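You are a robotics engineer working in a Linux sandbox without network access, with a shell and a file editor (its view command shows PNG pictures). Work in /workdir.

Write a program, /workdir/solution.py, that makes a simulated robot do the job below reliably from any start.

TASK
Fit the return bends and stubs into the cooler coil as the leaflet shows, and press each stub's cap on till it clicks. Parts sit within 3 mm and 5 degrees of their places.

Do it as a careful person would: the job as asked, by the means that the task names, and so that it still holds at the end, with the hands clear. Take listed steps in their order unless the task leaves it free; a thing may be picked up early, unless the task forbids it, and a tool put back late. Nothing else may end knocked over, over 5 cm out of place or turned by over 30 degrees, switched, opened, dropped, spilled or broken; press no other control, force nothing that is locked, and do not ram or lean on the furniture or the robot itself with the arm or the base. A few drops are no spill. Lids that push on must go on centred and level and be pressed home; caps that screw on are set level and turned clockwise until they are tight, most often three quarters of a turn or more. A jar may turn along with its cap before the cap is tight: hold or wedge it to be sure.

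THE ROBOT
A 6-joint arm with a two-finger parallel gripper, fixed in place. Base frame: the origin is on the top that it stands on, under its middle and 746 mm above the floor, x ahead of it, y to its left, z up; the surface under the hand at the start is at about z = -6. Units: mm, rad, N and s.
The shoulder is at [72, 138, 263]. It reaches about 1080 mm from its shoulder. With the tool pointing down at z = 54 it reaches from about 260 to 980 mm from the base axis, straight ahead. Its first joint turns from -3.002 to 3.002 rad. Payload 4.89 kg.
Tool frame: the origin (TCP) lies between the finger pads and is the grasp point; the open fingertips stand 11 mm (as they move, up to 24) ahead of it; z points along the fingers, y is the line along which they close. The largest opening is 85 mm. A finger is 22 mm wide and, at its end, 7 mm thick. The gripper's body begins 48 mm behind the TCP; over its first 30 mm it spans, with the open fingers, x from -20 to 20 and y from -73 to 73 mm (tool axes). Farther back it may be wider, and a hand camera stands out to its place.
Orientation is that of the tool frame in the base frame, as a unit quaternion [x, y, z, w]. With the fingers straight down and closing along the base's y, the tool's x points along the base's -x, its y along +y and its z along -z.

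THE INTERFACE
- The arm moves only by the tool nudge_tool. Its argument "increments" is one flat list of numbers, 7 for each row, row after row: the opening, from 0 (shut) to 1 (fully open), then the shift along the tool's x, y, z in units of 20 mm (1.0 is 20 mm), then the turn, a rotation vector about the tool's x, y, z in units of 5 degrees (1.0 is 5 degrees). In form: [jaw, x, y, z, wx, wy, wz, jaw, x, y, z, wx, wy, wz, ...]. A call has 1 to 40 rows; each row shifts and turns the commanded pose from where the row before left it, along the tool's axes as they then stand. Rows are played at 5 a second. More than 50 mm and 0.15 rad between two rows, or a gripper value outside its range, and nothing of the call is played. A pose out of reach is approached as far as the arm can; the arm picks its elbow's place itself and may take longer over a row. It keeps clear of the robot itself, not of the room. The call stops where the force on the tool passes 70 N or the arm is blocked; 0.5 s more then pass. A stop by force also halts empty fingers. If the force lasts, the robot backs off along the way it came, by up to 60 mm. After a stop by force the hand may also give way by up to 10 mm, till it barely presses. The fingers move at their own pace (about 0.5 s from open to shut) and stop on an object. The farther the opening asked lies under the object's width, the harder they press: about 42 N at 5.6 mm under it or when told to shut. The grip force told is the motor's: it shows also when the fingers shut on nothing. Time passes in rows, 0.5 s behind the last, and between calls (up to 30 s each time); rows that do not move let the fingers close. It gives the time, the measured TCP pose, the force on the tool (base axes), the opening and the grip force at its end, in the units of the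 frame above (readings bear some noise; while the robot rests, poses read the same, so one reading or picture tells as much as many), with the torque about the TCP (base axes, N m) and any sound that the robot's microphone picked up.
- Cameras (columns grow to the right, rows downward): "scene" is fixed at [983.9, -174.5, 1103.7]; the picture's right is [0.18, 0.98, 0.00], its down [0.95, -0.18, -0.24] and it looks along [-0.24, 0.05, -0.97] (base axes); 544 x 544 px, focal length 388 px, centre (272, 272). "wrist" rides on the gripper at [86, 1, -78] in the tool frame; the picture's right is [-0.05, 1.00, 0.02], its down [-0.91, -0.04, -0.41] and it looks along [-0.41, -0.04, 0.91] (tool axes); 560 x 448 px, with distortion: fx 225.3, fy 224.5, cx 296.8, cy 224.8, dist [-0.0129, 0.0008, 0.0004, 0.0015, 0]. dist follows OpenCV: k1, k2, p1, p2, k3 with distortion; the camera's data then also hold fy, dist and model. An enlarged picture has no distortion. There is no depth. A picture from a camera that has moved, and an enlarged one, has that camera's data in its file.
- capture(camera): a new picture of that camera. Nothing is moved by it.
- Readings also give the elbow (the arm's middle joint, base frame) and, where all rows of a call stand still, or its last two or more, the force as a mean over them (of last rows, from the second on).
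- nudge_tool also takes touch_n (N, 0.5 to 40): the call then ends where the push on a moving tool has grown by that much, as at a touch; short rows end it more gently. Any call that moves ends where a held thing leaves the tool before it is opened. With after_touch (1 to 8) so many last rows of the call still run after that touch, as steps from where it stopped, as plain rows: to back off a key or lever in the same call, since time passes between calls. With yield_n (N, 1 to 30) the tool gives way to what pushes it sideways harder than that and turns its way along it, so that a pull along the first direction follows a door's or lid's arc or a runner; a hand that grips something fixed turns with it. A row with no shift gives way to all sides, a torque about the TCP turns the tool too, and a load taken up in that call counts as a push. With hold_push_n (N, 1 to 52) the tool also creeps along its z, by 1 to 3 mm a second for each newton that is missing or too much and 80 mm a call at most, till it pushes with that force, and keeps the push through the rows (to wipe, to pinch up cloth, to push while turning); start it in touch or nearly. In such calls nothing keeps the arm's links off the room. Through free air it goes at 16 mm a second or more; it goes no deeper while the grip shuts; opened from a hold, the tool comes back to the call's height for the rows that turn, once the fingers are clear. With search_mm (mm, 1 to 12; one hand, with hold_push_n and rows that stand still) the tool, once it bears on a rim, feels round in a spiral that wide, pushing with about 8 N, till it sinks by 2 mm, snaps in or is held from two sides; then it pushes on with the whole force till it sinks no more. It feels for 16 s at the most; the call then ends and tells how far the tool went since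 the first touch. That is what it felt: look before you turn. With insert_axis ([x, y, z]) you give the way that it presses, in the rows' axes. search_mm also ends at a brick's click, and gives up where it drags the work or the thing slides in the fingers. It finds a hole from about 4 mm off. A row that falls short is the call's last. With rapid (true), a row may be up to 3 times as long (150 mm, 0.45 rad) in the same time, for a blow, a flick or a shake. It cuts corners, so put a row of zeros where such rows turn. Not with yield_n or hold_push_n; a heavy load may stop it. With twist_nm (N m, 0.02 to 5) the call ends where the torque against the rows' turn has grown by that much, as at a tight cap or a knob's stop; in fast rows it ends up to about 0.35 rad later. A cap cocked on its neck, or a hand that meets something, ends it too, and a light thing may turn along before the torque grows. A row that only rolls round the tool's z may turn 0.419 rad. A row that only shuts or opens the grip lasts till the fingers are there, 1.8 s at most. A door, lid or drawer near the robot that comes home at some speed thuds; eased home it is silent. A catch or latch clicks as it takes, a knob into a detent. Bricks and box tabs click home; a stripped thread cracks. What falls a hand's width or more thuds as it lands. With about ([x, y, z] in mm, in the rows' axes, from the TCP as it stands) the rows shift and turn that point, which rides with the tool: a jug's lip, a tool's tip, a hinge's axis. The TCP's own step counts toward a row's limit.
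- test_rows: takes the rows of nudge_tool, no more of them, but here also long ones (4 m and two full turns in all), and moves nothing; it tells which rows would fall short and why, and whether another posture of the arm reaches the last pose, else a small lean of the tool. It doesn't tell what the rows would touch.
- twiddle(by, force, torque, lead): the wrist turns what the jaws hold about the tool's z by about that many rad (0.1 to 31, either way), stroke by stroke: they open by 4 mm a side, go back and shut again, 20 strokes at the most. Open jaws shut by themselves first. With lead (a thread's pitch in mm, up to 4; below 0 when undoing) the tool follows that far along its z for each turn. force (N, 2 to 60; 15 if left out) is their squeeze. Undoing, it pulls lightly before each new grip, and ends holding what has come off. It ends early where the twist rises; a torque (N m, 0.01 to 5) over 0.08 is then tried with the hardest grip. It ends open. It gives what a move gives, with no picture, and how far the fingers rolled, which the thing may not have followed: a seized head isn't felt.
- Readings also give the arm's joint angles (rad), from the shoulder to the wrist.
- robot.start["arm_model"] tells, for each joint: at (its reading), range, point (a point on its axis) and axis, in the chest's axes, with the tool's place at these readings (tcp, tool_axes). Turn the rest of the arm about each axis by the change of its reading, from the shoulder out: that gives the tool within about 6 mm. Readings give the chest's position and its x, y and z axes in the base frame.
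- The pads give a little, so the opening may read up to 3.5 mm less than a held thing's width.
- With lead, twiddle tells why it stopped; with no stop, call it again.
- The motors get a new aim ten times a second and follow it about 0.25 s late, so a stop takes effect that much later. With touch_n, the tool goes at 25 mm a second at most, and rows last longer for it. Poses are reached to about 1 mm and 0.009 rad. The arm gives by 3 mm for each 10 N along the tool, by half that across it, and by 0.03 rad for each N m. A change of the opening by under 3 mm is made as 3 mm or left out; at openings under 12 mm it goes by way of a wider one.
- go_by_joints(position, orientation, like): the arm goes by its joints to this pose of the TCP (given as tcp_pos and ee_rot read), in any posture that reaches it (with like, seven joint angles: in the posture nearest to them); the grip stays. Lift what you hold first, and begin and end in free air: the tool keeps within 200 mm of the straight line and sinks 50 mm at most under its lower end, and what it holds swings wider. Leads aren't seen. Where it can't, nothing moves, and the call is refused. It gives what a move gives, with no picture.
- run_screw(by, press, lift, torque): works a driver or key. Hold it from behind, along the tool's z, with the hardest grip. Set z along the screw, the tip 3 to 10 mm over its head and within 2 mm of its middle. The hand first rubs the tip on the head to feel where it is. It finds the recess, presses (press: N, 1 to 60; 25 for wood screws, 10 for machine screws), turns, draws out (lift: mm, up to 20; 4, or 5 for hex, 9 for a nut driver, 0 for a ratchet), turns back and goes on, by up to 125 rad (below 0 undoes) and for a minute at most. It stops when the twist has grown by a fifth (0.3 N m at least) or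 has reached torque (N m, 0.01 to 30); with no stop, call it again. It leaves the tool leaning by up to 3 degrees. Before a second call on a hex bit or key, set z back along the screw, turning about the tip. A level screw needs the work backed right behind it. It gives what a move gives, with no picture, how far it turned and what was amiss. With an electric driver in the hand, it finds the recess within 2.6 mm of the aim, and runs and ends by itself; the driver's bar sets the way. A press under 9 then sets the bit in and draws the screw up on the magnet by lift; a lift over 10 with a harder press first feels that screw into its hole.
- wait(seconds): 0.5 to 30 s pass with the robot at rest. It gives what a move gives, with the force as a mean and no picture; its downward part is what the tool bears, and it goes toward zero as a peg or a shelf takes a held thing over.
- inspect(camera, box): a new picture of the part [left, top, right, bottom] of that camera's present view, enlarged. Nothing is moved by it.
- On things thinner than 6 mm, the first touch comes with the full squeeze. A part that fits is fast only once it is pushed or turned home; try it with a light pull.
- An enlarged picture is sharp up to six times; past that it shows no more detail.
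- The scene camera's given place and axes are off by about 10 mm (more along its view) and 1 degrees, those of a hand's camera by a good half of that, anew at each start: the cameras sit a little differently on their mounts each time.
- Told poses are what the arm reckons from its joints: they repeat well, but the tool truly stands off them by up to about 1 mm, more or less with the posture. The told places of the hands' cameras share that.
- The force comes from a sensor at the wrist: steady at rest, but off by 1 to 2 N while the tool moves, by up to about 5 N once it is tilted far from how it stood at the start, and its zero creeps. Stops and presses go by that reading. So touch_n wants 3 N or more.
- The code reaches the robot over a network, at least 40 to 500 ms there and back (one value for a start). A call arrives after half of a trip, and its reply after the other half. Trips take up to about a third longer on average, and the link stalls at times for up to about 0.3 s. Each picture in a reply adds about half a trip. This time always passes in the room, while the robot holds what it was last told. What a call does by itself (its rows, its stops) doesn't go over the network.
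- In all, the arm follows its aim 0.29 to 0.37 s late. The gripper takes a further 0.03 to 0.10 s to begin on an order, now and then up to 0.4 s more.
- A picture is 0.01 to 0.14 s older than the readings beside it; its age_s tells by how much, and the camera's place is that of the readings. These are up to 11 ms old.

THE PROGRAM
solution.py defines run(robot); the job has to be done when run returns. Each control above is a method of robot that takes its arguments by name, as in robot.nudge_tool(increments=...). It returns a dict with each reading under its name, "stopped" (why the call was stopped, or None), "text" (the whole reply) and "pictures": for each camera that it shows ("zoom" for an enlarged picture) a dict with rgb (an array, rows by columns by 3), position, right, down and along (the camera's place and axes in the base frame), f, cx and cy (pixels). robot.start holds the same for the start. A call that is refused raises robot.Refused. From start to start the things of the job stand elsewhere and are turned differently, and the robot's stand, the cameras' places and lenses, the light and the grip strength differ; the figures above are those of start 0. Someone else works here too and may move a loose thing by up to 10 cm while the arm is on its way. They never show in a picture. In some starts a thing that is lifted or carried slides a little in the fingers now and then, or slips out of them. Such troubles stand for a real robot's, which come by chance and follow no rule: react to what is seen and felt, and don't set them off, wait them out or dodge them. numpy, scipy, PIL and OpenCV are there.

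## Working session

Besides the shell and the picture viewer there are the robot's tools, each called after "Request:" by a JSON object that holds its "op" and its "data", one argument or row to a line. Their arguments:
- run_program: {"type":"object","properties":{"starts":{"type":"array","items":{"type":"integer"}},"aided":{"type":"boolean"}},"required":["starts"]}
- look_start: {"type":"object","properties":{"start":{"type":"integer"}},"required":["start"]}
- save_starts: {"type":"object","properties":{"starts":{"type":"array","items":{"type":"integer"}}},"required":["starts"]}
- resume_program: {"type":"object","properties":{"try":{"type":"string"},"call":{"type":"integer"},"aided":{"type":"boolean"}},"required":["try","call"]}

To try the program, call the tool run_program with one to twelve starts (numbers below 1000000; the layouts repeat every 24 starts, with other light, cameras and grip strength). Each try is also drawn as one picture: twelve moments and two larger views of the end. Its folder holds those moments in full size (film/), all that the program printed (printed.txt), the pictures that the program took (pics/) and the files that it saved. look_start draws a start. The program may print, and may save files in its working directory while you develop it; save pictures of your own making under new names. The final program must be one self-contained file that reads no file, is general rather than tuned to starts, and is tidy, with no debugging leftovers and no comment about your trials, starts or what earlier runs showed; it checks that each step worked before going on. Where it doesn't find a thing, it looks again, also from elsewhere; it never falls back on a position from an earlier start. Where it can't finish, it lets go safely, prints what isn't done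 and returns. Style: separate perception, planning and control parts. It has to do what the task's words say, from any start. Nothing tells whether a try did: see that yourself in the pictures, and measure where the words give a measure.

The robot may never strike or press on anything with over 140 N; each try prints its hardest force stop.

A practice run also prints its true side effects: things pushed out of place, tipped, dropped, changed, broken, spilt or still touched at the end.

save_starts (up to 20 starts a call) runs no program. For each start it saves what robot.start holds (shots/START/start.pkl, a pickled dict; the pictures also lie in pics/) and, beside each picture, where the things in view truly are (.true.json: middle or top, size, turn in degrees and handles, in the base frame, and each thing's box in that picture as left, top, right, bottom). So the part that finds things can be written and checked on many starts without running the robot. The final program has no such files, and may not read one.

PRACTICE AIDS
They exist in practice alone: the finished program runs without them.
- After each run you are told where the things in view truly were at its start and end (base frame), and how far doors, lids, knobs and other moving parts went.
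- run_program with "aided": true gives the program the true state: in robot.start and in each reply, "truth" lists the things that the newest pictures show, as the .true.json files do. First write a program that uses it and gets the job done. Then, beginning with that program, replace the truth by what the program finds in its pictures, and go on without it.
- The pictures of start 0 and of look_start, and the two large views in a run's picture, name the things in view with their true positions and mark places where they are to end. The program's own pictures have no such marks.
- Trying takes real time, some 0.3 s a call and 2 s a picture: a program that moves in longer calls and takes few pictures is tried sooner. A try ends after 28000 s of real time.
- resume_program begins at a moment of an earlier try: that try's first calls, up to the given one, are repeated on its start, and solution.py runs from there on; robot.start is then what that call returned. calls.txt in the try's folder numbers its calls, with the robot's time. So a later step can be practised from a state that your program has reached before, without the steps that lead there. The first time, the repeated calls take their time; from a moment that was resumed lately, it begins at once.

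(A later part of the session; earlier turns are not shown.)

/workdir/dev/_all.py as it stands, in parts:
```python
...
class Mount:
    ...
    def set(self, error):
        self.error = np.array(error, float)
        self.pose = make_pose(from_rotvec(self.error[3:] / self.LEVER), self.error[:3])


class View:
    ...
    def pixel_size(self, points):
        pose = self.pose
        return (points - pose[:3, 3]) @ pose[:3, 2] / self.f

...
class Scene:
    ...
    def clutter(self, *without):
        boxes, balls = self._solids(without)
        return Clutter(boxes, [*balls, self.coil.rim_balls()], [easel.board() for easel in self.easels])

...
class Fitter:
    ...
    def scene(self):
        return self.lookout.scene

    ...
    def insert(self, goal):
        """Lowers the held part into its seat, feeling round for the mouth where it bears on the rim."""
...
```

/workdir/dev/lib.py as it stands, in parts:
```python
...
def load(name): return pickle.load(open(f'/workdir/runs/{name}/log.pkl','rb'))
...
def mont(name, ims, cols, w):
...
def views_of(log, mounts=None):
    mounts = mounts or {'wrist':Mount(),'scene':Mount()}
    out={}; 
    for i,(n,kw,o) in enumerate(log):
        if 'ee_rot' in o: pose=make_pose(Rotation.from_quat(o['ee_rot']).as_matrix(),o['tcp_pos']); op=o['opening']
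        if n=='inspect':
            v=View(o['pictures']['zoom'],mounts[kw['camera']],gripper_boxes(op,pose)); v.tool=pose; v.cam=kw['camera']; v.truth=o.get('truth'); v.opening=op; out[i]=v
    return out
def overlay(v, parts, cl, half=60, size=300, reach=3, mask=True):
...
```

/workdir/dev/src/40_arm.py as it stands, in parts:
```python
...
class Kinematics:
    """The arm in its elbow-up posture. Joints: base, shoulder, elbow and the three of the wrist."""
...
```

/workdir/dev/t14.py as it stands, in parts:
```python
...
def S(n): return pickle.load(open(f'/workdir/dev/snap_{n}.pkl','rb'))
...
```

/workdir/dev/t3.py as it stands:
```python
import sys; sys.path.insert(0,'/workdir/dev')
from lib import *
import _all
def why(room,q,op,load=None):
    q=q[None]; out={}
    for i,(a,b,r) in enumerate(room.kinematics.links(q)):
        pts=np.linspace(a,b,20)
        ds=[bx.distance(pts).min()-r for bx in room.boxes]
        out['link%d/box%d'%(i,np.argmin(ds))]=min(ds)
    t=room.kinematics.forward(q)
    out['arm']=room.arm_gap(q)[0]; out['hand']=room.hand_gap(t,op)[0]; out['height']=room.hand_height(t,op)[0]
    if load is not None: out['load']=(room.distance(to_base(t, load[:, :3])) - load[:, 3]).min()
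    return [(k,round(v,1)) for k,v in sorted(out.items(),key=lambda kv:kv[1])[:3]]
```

```bash
cd /workdir && python - <<'E'
import sys; sys.path.insert(0,'dev')
from lib import *
from PIL import Image
fs=sorted(glob.glob('runs/020_start15/film/*.png'))
print(Image.open(fs[0]).size)
mont('seq',[np.array(Image.open(f).convert('RGB')) for f in (fs[3],fs[4],fs[5],fs[6])],2,640)
k=Kinematics(load('020_start15')[0][2]); print(vars(k))
E
sed -n '/    def aim/,/def links/p' dev/src/40_arm.py | tail -22
```

```text
(640, 400)
{'range': array([[-2.97,  2.97],
       [-1.66,  1.95],
       [ 0.03,  2.86],
       [-1.15,  4.76],
       [-2.97,  2.97],
       [-3.05,  3.05]]), 'shoulder': array([ 59.9,  -0.1, 262.9]), 'upper_side': np.float64(138.01133920214275), 'fore_side': np.float64(7.012047901472722), 'wrist_side': np.float64(133.9896699774455), 'upper': np.float64(425.0839983799934), 'fore': np.float64(392.05684407802875), 'wrist': np.float64(100.06843999999997), 'tool': np.float64(242.08641000000003), 'span': np.float64(815.6728343870483)}
        radius = np.maximum(norm(knuckle[..., :2]), self.wrist_side + 1)
        base = np.arctan2(knuckle[..., 1], knuckle[..., 0]) - np.arcsin(self.wrist_side / radius)
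        d = np.einsum("...i,...ij->...j", direction, turn(2, base))
        pitch = np.arctan2(-d[..., 0], -d[..., 2])
        out = np.sqrt(radius ** 2 - self.wrist_side ** 2) - self.wrist * np.cos(pitch)
        up = np.clip(knuckle[..., 2] + self.wrist * np.sin(pitch), -self.span, self.span)
        fits = (np.hypot(out, up) <= self.span) & (out > self.NEAREST_WRIST) & (np.abs(d[..., 1]) < 0.82)
        out = np.minimum(out, np.sqrt(self.span ** 2 - up ** 2))
        cosine = (out ** 2 + up ** 2 - self.upper ** 2 - self.fore ** 2) / (2 * self.upper * self.fore)
        elbow = np.arccos(np.clip(cosine, -1, 1))
        lift = np.arctan2(out, up) - np.arctan2(self.fore * np.sin(elbow), self.upper + self.fore * np.cos(elbow))
        q = np.stack([base, lift, elbow, lift + elbow - pitch, np.pi / 2 - np.arcsin(d[..., 1]), spin + 0 * base], -1)
        fits &= elbow < self.MOST_ELBOW
        return q, fits & np.all((q > self.range[:, 0] + 0.02) & (q < self.range[:, 1] - 0.02), -1)

    def solve(self, pose):
        q, fits = self.aim(pose[..., :3, 3], pose[..., :3, 2], 0.0)
        x = np.einsum("...i,...ij->...j", pose[..., :3, 0], self.forward(q)[..., :3, :3])
        q[..., 5] = np.arctan2(x[..., 1], x[..., 0])
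        return q, fits & (np.abs(q[..., 5]) < self.range[5, 1] - self.SPIN_MARGIN)

    def links(self, q):
```

View /workdir/v/seq.png

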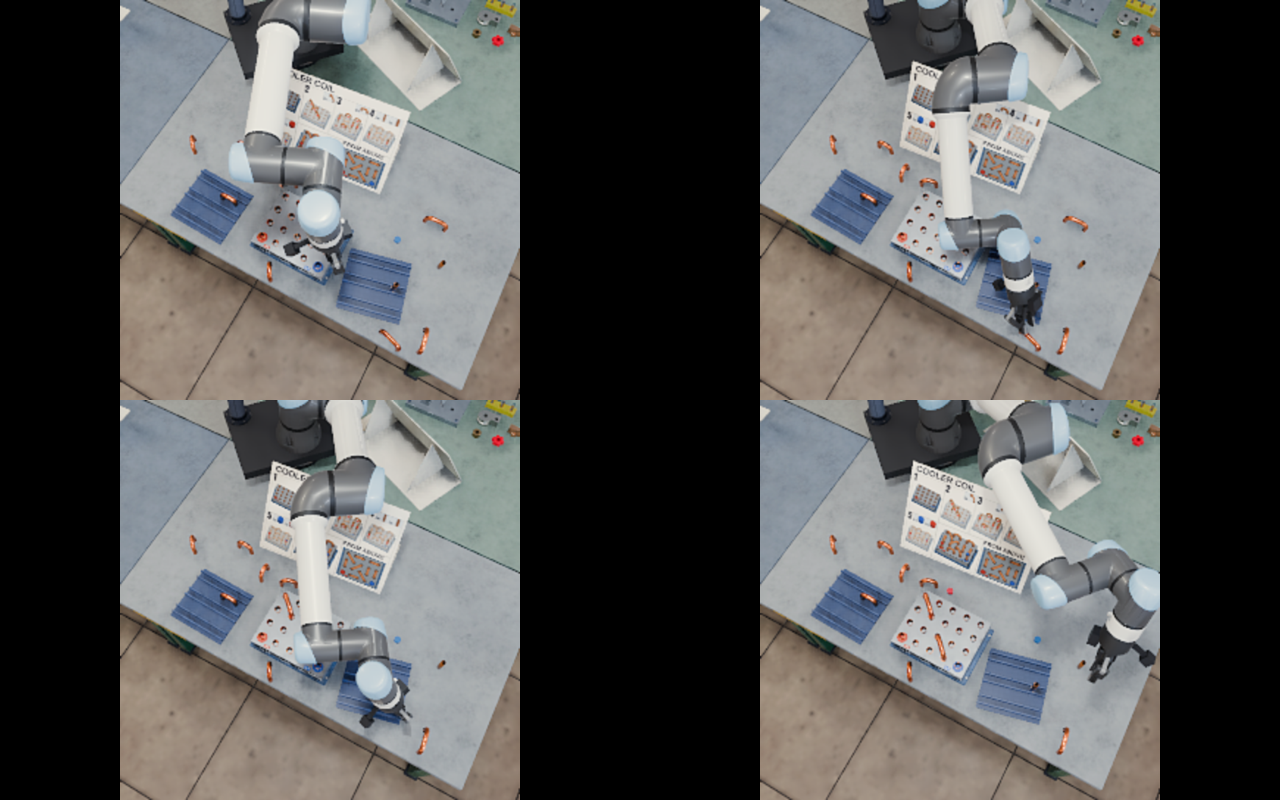

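```bash
cd /workdir && cat > dev/t15.py <<'E'
from t14 import *
ims=[]
for run,calls in (('020_start13',(402,840,919)),('020_start17',(491,517))):
    log=load(run)
    for c in calls:
        sc,p,goals,out,m,post=S(f'{run}_{c}')
        vs=views_of(log,m); ks=[k for k in vs if c-14<k<=c and vs[k].pixel_size(p.middle)<0.5][-2:]
        print(run,c,p.shape.name,p.middle,np.degrees(p.tilt).round(),p.foot-sc.coil.bench,ks)
        for k in ks: ims+=overlay(vs[k],[p],sc.clutter(p),70,300,mask=False)
mont('seq',ims,4,300)
E
cd dev && python t15.py; cd ..; sed -n 1,200p runs/020_start13/dbg.txt | cut -c1-150 | grep -v -e way -e rescan | sed -n 8,70p
```

```text
020_start13 402 short bend [ 531.89 -317.51   16.25] 71.0 5.009281681569279 [397, 401]
020_start13 840 long stub [890.15  32.27   6.73] 90.0 4.166266779172387 [835, 839]
020_start13 919 long stub [889.48  27.17   7.43] 90.0 5.062566668745923 [914, 918]
020_start17 491 short bend [ 716.17 -173.91    7.35] 95.0 -0.12970833151291572 [490, 491]
020_start17 517 short bend [ 714.22 -174.75    6.74] 95.0 -0.14175833769536084 [513, 516]
#153 plan long bend [887, 249, 20] 0.0/0 None
#190 plan long bend [701, 62, 20] 0.0/0 None
#226 plan long bend [324, -513, 20] 0.4/0 None
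#250 feel 8.9
#252  felt [-2.63, 0.93, -1.9]
#270 plan short bend [688, -401, 20] 0.0/0 None
   #284 [] stopped in row 8: the held thing left the tool [614.8, -310.9, 84.5]
#303 plan short bend [521, -569, 20] 0.0/0 None
#333 plan short bend [626, -358, 25] 0.0/0 None
   #341 [] stopped in row 7: the held thing left the tool [546.2, -279.6, 110.3]
#360 plan short bend [465, -516, 21] 0.0/0 None
#378 feel 4.49
#380  felt [0.18, 0.0, 3.19]
#402 examined short bend [531.89, -317.51, 16.25] 0.92 tilt 71.11 moved 0.91
#402 plan short bend [531, -317, 16] None None
#402 plan short bend [531, -317, 16] 2.2/38 0.9/38
Looking again: the fingers met something beside the short bend.
#427 plan short bend [566, -236, 23] 0.2/7 None
#448 feel 8.17
#450  felt [1.78, 0.99, -0.63]
#468 plan short bend [476, -188, 21] 0.1/0 None
#499 plan short bend [311, -381, 20] 0.1/0 None
#539 examined short bend [534.48, -318.96, 15.98] 0.91 tilt 71.41 moved 1.37
#539 plan short bend [534, -318, 15] None None
#539 plan short bend [534, -318, 15] 2.2/38 0.8/38
Looking again: the fingers met something beside the short bend.
#566 examined short bend [536.24, -320.37, 15.99] 0.91 tilt 71.08 moved 1.84
#566 plan short bend [536, -320, 15] None None
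#566 plan short bend [536, -320, 15] 2.2/38 0.9/38
Looking again: the fingers met something beside the short bend.
#592 examined short bend [540.34, -323.41, 15.35] 0.92 tilt 71.0 moved 1.59
#592 plan short bend [540, -323, 15] None None
#592 plan short bend [540, -323, 15] 2.3/38 0.9/38
Looking again: the fingers met something beside the short bend.
#619 examined short bend [542.92, -325.65, 14.89] 0.9 tilt 71.39 moved 1.89
#619 plan short bend [542, -325, 14] None None
#619 plan short bend [542, -325, 14] 2.2/45 1.0/38
Looking again: the fingers met something beside the short bend.
#647 examined short bend [545.1, -326.84, 15.09] 0.8 tilt 71.23 moved 0.81
#647 plan short bend [545, -326, 15] None None
#647 plan short bend [545, -326, 15] 2.2/45 1.0/38
Looking again: the fingers met something beside the short bend.
#674 examined short bend [545.73, -327.69, 15.41] 0.91 tilt 71.13 moved 1.09
#674 plan short bend [545, -327, 15] 4.3/45 2.4/37
#685 confirm 0.62 87 [-0.14, 1.04, -0.46]
#688 confirm 0.89 79 [4.42, 5.7, -4.64]
#691 confirm 0.91 77 [-0.54, 0.21, 2.22]
#693 set down [404.89, -238.86, 18.48]
#703 examined short bend [404.73, -235.99, 20.88] 0.98 tilt 0.03 moved 4.11
#703 plan short bend [404, -235, 20] 0.0/0 None
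   #713 [] stopped in row 9: the held thing left the tool [511.0, -120.2, 88.2]
#732 plan short bend [488, -150, 20] 0.1/0 None
#767 plan short stub [682, 11, 22] 0.1/0 None
#804 plan long stub [981, 96, 41] 0.2/7 None
   #817 [] stopped in row 8: the held thing left the tool [858.3, 27.2, 119.4]
#840 examined long stub [890.15, 32.27, 6.73] 0.9 tilt 89.73 moved 1.59
#840 plan long stub [890, 32, 6] None None
#840 plan long stub [890, 32, 6] 1.8/38 2.0/38
Looking again: the fingers met something beside the long stub.
#867 examined long stub [890.03, 30.59, 7.67] 0.93 tilt 90.27 moved 2.08
#867 plan long stub [890, 30, 7] None None
#867 plan long stub [890, 30, 7] 1.8/38 2.0/38
Looking again: the fingers met something beside the long stub.
```

View /workdir/v/seq.png

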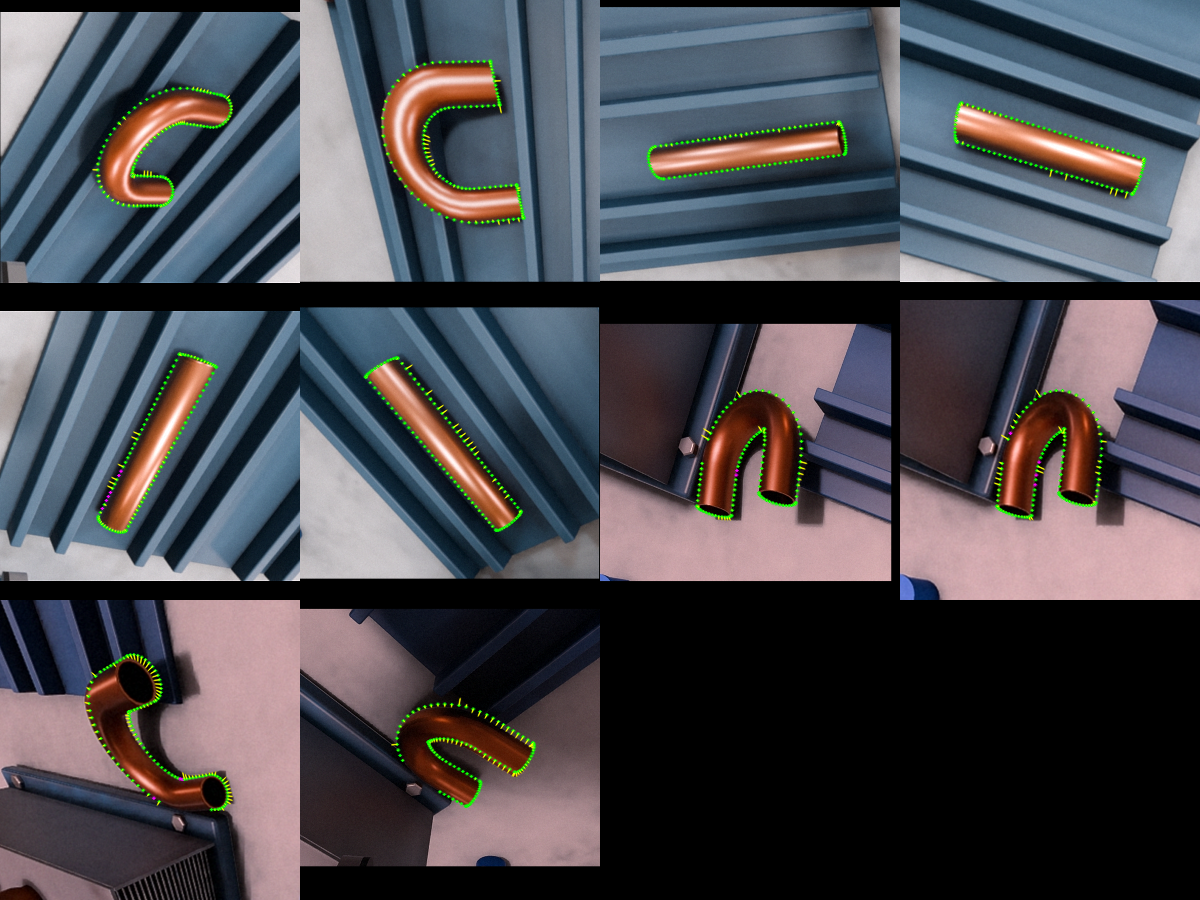

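```bash
cd /workdir && python - <<'E'
import json,glob
seen=set()
for f in sorted(glob.glob('shots/*/pics/*scene.true.json'))[:14]:
    d=json.load(open(f)); d=d if isinstance(d,list) else d.get('things',d)
    print(f.split('/')[1],[(t['name'],t.get('size'),t.get('centre',t.get('top'))[2],t.get('tilt')) for t in d if 'rack' in t['name'] or t['name']=='cooler coil' or 'tray' in t['name']])
E
sed -n '/^class Clutter/,/^def find_parts/p' dev/src/30_parts.py
```

```text
0 []
1 [('bend rack', [214.0, 210.0, 18.0], 9.0, 0)]
10 [('bend rack', [214.0, 209.0, 16.0], 0.0, 0)]
1000 [('bend rack', [214.0, 209.0, 16.0], 5.0, 0)]
1001 []
11 [('bend rack', [211.0, 207.0, 17.0], 6.0, 0)]
12 []
123456 [('bend rack', [205.0, 201.0, 17.0], 3.0, 0)]
13 []
14 []
15 []
16 []
17 []
18 []
class Clutter:
    """What spoils the sight of a part: boxes that hide it, and balls and boards that may look like it."""

    def __init__(self, boxes=(), balls=(), boards=()):
        self.boxes, self.balls, self.boards = list(boxes), joined(balls), list(boards)

    def with_balls(self, balls):
        return Clutter(self.boxes, [self.balls, *balls], self.boards)

    def shows(self, view, points):
        seen = view.contains(view.project(points), 3)
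        for box in (*self.boxes, *view.hand):
            seen &= box.entry(view.eye, points, 0.5) > 1
        return seen

    def confuses(self, eye, points):
        confused = in_line_with(eye, points, self.balls)
        for board in self.boards:
            confused |= np.isfinite(board.entry(eye, points, 2.0))
        return confused


def ramp(value, zero, one):
    return np.clip((value - zero) / (one - zero), 0, 1)


def in_line_with(eye, points, balls):
    """Whether the line of sight through each point meets one of the balls."""
    to_balls = balls[:, :3] - eye
    along = unit(points - eye) @ to_balls.T
    return ((along > 0) & (np.sum(to_balls ** 2, 1) - along ** 2 < balls[:, 3] ** 2)).any(-1)


def outline(part, eye):
    """Points on a part's outline as seen from an eye, with their outward normals.

    A straight tube that is seen almost end-on mirrors the bench, so such points are left out.
    """
    shape = part.shape
    local_eye = to_local(part.pose, eye[None])[0]
    to_eye = local_eye - shape.line
    to_eye -= shape.tangents * np.sum(to_eye * shape.tangents, 1, keepdims=True)
    grazed = norm(to_eye) > np.maximum(1.5 * shape.radius, 0.2 * norm(local_eye - shape.line))
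    lean = shape.radius / norm(to_eye[grazed])[:, None]
    side = np.cross(shape.tangents, unit(to_eye))[grazed] * np.sqrt(1 - lean ** 2)
    normals = [unit(to_eye[grazed]) * lean + sign * side for sign in (1, -1)]
    points = [shape.line[grazed] + shape.radii[grazed, None] * n for n in normals]
    spokes = circle(1.0, 32)
    for end, outward in ((0, -shape.tangents[0]), (-1, shape.tangents[-1])):
        rim = shape.line[end] + shape.radii[end] * spokes
        sight = local_eye - rim
        on_outline = np.sum(spokes * sight, 1) * (sight @ outward) < 0
        on_outline &= grazed[end] | shape.is_cap | (sight @ outward > 0)
        n = unit(np.cross(np.cross(outward, spokes), sight))
        points.append(rim[on_outline])
        normals.append((n * np.sign(np.sum(n * (spokes + outward), 1, keepdims=True)))[on_outline])
    for side in (1, -1):
        arc = shape.line[~grazed & shape.curved & (side * shape.line[:, 0] > 0)]
        if len(arc):
            n = circle(1.0, 24) @ tool_axes(unit(arc.mean(0) - local_eye), 0.0).T
            rim = arc[(((arc - local_eye) @ n.T + shape.radius) / norm(arc - local_eye)[:, None]).argmax(0)] + shape.radius * n
            on_outline = ~in_line_with(local_eye, rim + 0.2 * n, shape.balls)
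            points.append(rim[on_outline])
            normals.append(n[on_outline])
    points, normals = np.vstack(points), np.vstack(normals)
    free = ~in_line_with(local_eye, points + 1.5 * normals, shape.balls[2:-2] if shape.span else shape.balls[:0])
    if shape.is_cap:
        sights = points + 0.2 * normals - local_eye
        free = norm((local_eye + sights * (shape.height - local_eye[2]) / sights[:, 2:])[:, :2]) > shape.radius
    return to_base(part.pose, points[free]), normals[free] @ part.pose[:3, :3].T


def find_edges(view, part, clutter, reach):
    """Outline points in clear sight, their normals, and how far out the edge lies (nan where none does)."""
    points, normals = outline(part, view.eye)
    beside = points + 1.5 * normals
    clear = clutter.shows(view, beside) & ~clutter.confuses(view.eye, beside)
    points, normals = points[clear], normals[clear]
    if not clear.any():
        return points, normals, np.zeros(0)
    pixel = max(float(np.median(view.pixel_size(points))), 0.2)
    step = pixel / 2
    flank = int(max(2 * pixel, 1.2) / step)
    count = int(max(reach, 1.5 * pixel) / step) + 1
    offsets = np.arange(-count - flank, count + flank + 1) * step
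    pixels = view.project(points[:, None] + normals[:, None] * offsets[:, None])
    tint = sample_pixels(view.tint(part.shape.colour), pixels)
    inside, outside = tint[:, :-2 * flank], tint[:, 2 * flank:]
    colours = np.stack([sample_pixels(view.rgb[..., k], pixels, np.nan) for k in range(3)], -1)
    slope = np.nan_to_num(norm(ndimage.gaussian_filter1d(colours, 1.3, axis=1, order=1)))[:, flank:-flank]
    backdrop = tint[:, len(offsets) // 2:].min(1, keepdims=True)
    outermost = (inside - outside) / np.maximum(inside - backdrop, 0.03)
    mirrors_rack = (abs(part.pose[2, 2]) > 0.95) & (points[:, 2:] < part.foot + 0.4 * part.shape.height)
    strength = slope * ramp(inside - outside, 0.02, 0.08) * ramp(outermost, 0.3, 0.8)
    strength *= ramp(inside + 0.3 * mirrors_rack, -0.2, -0.1)
    strength *= ramp(inside, 0.08, 0.16) if part.shape.is_cap else ramp(outside, 0.42, 0.3)
    best = strength[:, 1:-1].argmax(1) + 1
    a, b, c = (strength[np.arange(len(best)), best + k] for k in (-1, 0, 1))
    found = (b > 0.4) & (b >= np.maximum(a, c))
    return points, normals, np.where(found, (best - count + (a - c) / np.minimum(2 * (a + c - 2 * b), -1e-6)) * step, np.nan)


def outline_match(views, part, clutter):
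    """For each view, how many outline points lie on an edge, and how many are in clear sight."""
    counts = []
    for view in views:
        offsets = find_edges(view, part, clutter, 2.0)[2]
        counts.append((np.sum(np.abs(offsets) < 1.0 + 0.4 * view.pixel_size(part.middle)), len(offsets)))
    return np.reshape(counts, (-1, 2)).T


def fit_part(views, part, clutter, shift=8.0, tilt=0.3, frame=None):
    """Moves a part's outline onto the edges, allowing that blur makes it look thicker or thinner.

    shift and tilt tell how far off its pose may be, along and about the axes of a frame.
    """
    views = [view for view in views if view.contains(view.project(part.middle), -40)]
    frame = make_pose(part.pose[:3, :3], part.middle) if frame is None else frame
    in_frame = inverse(frame) @ part.pose
    prior = np.diag(1 / np.concatenate([shift * np.ones(3), tilt * np.ones(3), [0.3]]) ** 2)
    change = np.zeros(7)
    for reach in np.minimum([6, 4, 2.5, 1.5, 1.5], 3 * np.max(shift)) if views else ():
        points, normals, offsets = map(np.concatenate, zip(*(find_edges(v, part, clutter, reach) for v in views)))
        found = np.isfinite(offsets)
        levers = np.cross(points - at(frame, change[:3]), normals)
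        slopes = np.column_stack([normals @ frame[:3, :3], levers @ frame[:3, :3], np.ones(len(points))])[found]
        step = np.zeros(7)
        for spread in (reach, reach / 2, reach / 4, reach / 4):
            weighted = slopes.T / (1 + ((offsets[found] - slopes @ step) / spread) ** 2)
            step = np.linalg.solve(weighted @ slopes + prior, weighted @ offsets[found] - prior @ change)
        change[:6] += step[:6]
        part = Part(part.shape, frame @ make_pose(from_rotvec(change[3:6]), change[:3]) @ in_frame)
    hits, seen = outline_match(views, part, clutter)
    return Part(part.shape, part.pose, hits.sum() / (seen.sum() + 6))


def end_vote(view, cap):
    """1 if the cap's end that faces the camera looks right (the top flat, the mouth hollow), -1 if not, 0 if neither does."""
    facing = unit(view.eye - cap.middle) @ cap.pose[:3, 2]
    spokes = circle(cap.shape.radius, 24)[:, None] * np.linspace(0.45, 0.9, 12)[:, None]
    light = view.sample(view.log_channel(1), to_base(cap.pose, spokes + (facing > 0) * cap.shape.height * UP))
    return np.sign(facing * (0.25 - np.median(np.ptp(light, axis=1)))) * (abs(facing) > 0.25)


def fit_cap(views, cap, clutter):
    """A cap's pose, whichever way up it lies."""
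    fits = []
    for axes in tool_axes(cone(np.radians([0, 45, 90, 135, 180]), 8), 0.0):
        level = abs(axes[2, 2]) > 0.99
        guess = Part(cap.shape, make_pose(axes, cap.middle - axes @ cap.shape.middle))
        part = fit_part(views, guess, clutter, tilt=0.05 if level else 0.25)
        fits.append((part.match + 0.06 * level + 0.05 * sum(end_vote(view, part) for view in views), part))
    return max(fits, key=lambda fit: fit[0])[1]


def fit_held_part(view, parts, clutter, tool):
    """The pose of a part between the pads, from some guesses. It counts as slid only where that shows clearly."""
    tilt = 0.02 if parts[0].shape.is_cap else 0.08
    level = unit(np.cross(tool[:3, 1], UP))
    frame = make_pose(np.column_stack([level, tool[:3, 1], np.cross(level, tool[:3, 1])]), tool[:3, 3])
    best = max((fit_part([view], part, clutter, (0.1, 2, 0.1), (tilt, 0.002, tilt), frame) for part in parts),
               key=lambda part: part.match)
    sunk = max((fit_part([view], part, clutter, (0.3, 2, 4), (tilt, 0.01, tilt), frame) for part in parts),
               key=lambda part: part.match)
    if sunk.match > best.match - 0.03 and sunk.middle[2] < best.middle[2] - 1.5:
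        best = sunk
    slid = fit_part([view], best, clutter, (3, 0.3, 3), (0.01, tilt / 2, 0.01), frame)
    return slid if slid.match > best.match + 0.15 else best


def disc(radius):
    return cv2.getStructuringElement(cv2.MORPH_ELLIPSE, (2 * max(round(float(radius)), 1) + 1,) * 2)


class Stencil:
    """The patches of one colour in a view, for trying many poses quickly."""

    COARSE = 4

    def __init__(self, view, colour, clutter, level):
        self.view = view
        rows, columns = np.indices(view.rgb.shape[:2])
        pixels = np.stack([columns, rows], -1)
        ahead = view.eye + view.rays(pixels[::self.COARSE, ::self.COARSE] + (self.COARSE - 1) / 2)
        self.free_run = np.min([box.entry(view.eye, ahead, 1.0) for box in (*clutter.boxes, *view.hand)], 0)
        pixel = np.clip(view.pixel_size(view.on_level(view.size / 2, level)), 0.3, 2.5)
        tint = view.tint(colour)
        standing_out = cv2.morphologyEx(tint, cv2.MORPH_TOPHAT, disc(17 / pixel)) > 0.13
        mask = standing_out & (tint > (-0.1 if colour == "copper" else 0.15))
        if colour == "copper":
            mask |= tint > View.TINTED
        mask = cv2.morphologyEx(mask.astype(np.uint8), cv2.MORPH_CLOSE, disc(2.5 / pixel))
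        self.depth = cv2.distanceTransform(mask, cv2.DIST_L2, 5) - cv2.distanceTransform(1 - mask, cv2.DIST_L2, 5)
        confused = ndimage.binary_dilation(clutter.confuses(view.eye, ahead))
        self.doubtful = confused[rows // self.COARSE, columns // self.COARSE] & (mask > 0)
        ridge = (self.depth > ndimage.maximum_filter(self.depth, 3) - 0.7) & (np.abs(self.depth * pixel - 12) < 9)
        self.ridge = pixels[ridge & ~self.doubtful]

    def fill(self, points, radius):
        """How well balls at the points lie within the patches (1 at best), and whether the view tells."""
        pixels = self.view.project(points)
        columns, rows = np.moveaxis(np.clip(pixels + 0.5, 0, self.view.size - 1).astype(int), -1, 0)
        tells = self.view.contains(pixels) & ~self.doubtful[rows, columns]
        tells &= norm(points - self.view.eye) < self.free_run[rows // self.COARSE, columns // self.COARSE]
        return np.clip(self.depth[rows, columns] * self.view.pixel_size(points) / radius, -1, 1) * tells, tells


def mean_fill(stencils, points, radius):
    fill, tells = np.sum([s.fill(points, radius) for s in stencils], 0).mean(-1)
    return fill / np.maximum(tells + 0.2, 1.5)


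def rest_poses(shape):
    """The ways in which a part may stand, lean or lie on a level top at z = 0."""
    rolls = (0, 45, 90) if shape.span else (0, 90)
    for roll in np.radians(rolls):
        axes = turn(0, roll)
        turns = (36 if roll else 18) if shape.span else (18 if roll else 1)
        yield make_pose(turn(2, np.arange(turns) * np.pi / 18) @ axes, -(shape.skin @ axes[2]).min() * UP)


def thinned(points, cell):
    return points[np.unique(np.round(points / cell), axis=0, return_index=True)[1]]


def guess_parts(stencils, shape, level, within):
    """Rough poses at which a kind of part would fill the coloured patches of all views."""
    probes = shape.balls[np.linspace(0, len(shape.balls) - 1, min(11, len(shape.balls))).astype(int), :3]
    guesses = []
    for rests in rest_poses(shape):
        anchors = at(rests, shape.line[len(shape.line) // 2])
        spots = np.vstack([s.view.on_level(s.ridge, level + anchors[0, 2]) for s in stencils])
        spots = thinned(spots[within(spots)], 4.0)
        spots = spots[mean_fill(stencils, spots[:, None], shape.radius) > 0.25]
        poses = shifted(rests, spots[:, None] - anchors).reshape(-1, 4, 4)
        fills = mean_fill(stencils, to_base(poses, probes), shape.radius)
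        middles = at(poses, shape.middle)
        while len(fills) and fills.max() > 0.3:
            best = fills.argmax()
            guesses.append(Part(shape, poses[best], fills[best]))
            fills[norm(middles - middles[best]) < 16] = 0
    return guesses


def explained(views, part, others, clutter):
    """The share of a part's looks that other parts account for."""
    balls = joined(other.balls() for other in others)
    points = part.balls()[:, :3]
    seen = np.concatenate([in_line_with(v.eye, points, balls)[clutter.shows(v, points)] for v in views])
    return seen.mean() if len(seen) else 1.0


def has_its_colour(views, part, clutter):
    points = part.balls()[:, :3]
    own, copper = (np.concatenate([v.sample(v.tint(colour), points)[clutter.shows(v, points)] for v in views] + [[0]])
                   for colour in (part.shape.colour, "copper"))
    return np.percentile(own, 80) > 0.24 and (part.shape.colour != "red" or np.median(own) > 0.72 * np.median(copper))


def weight(part):
    """How much speaks for a part against others in the same place."""
    return (part.match + 0.04 * (part.tilt < 0.3)) * len(part.shape.line) ** 0.2


def find_parts(views, shapes, clutter, level, within):
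```

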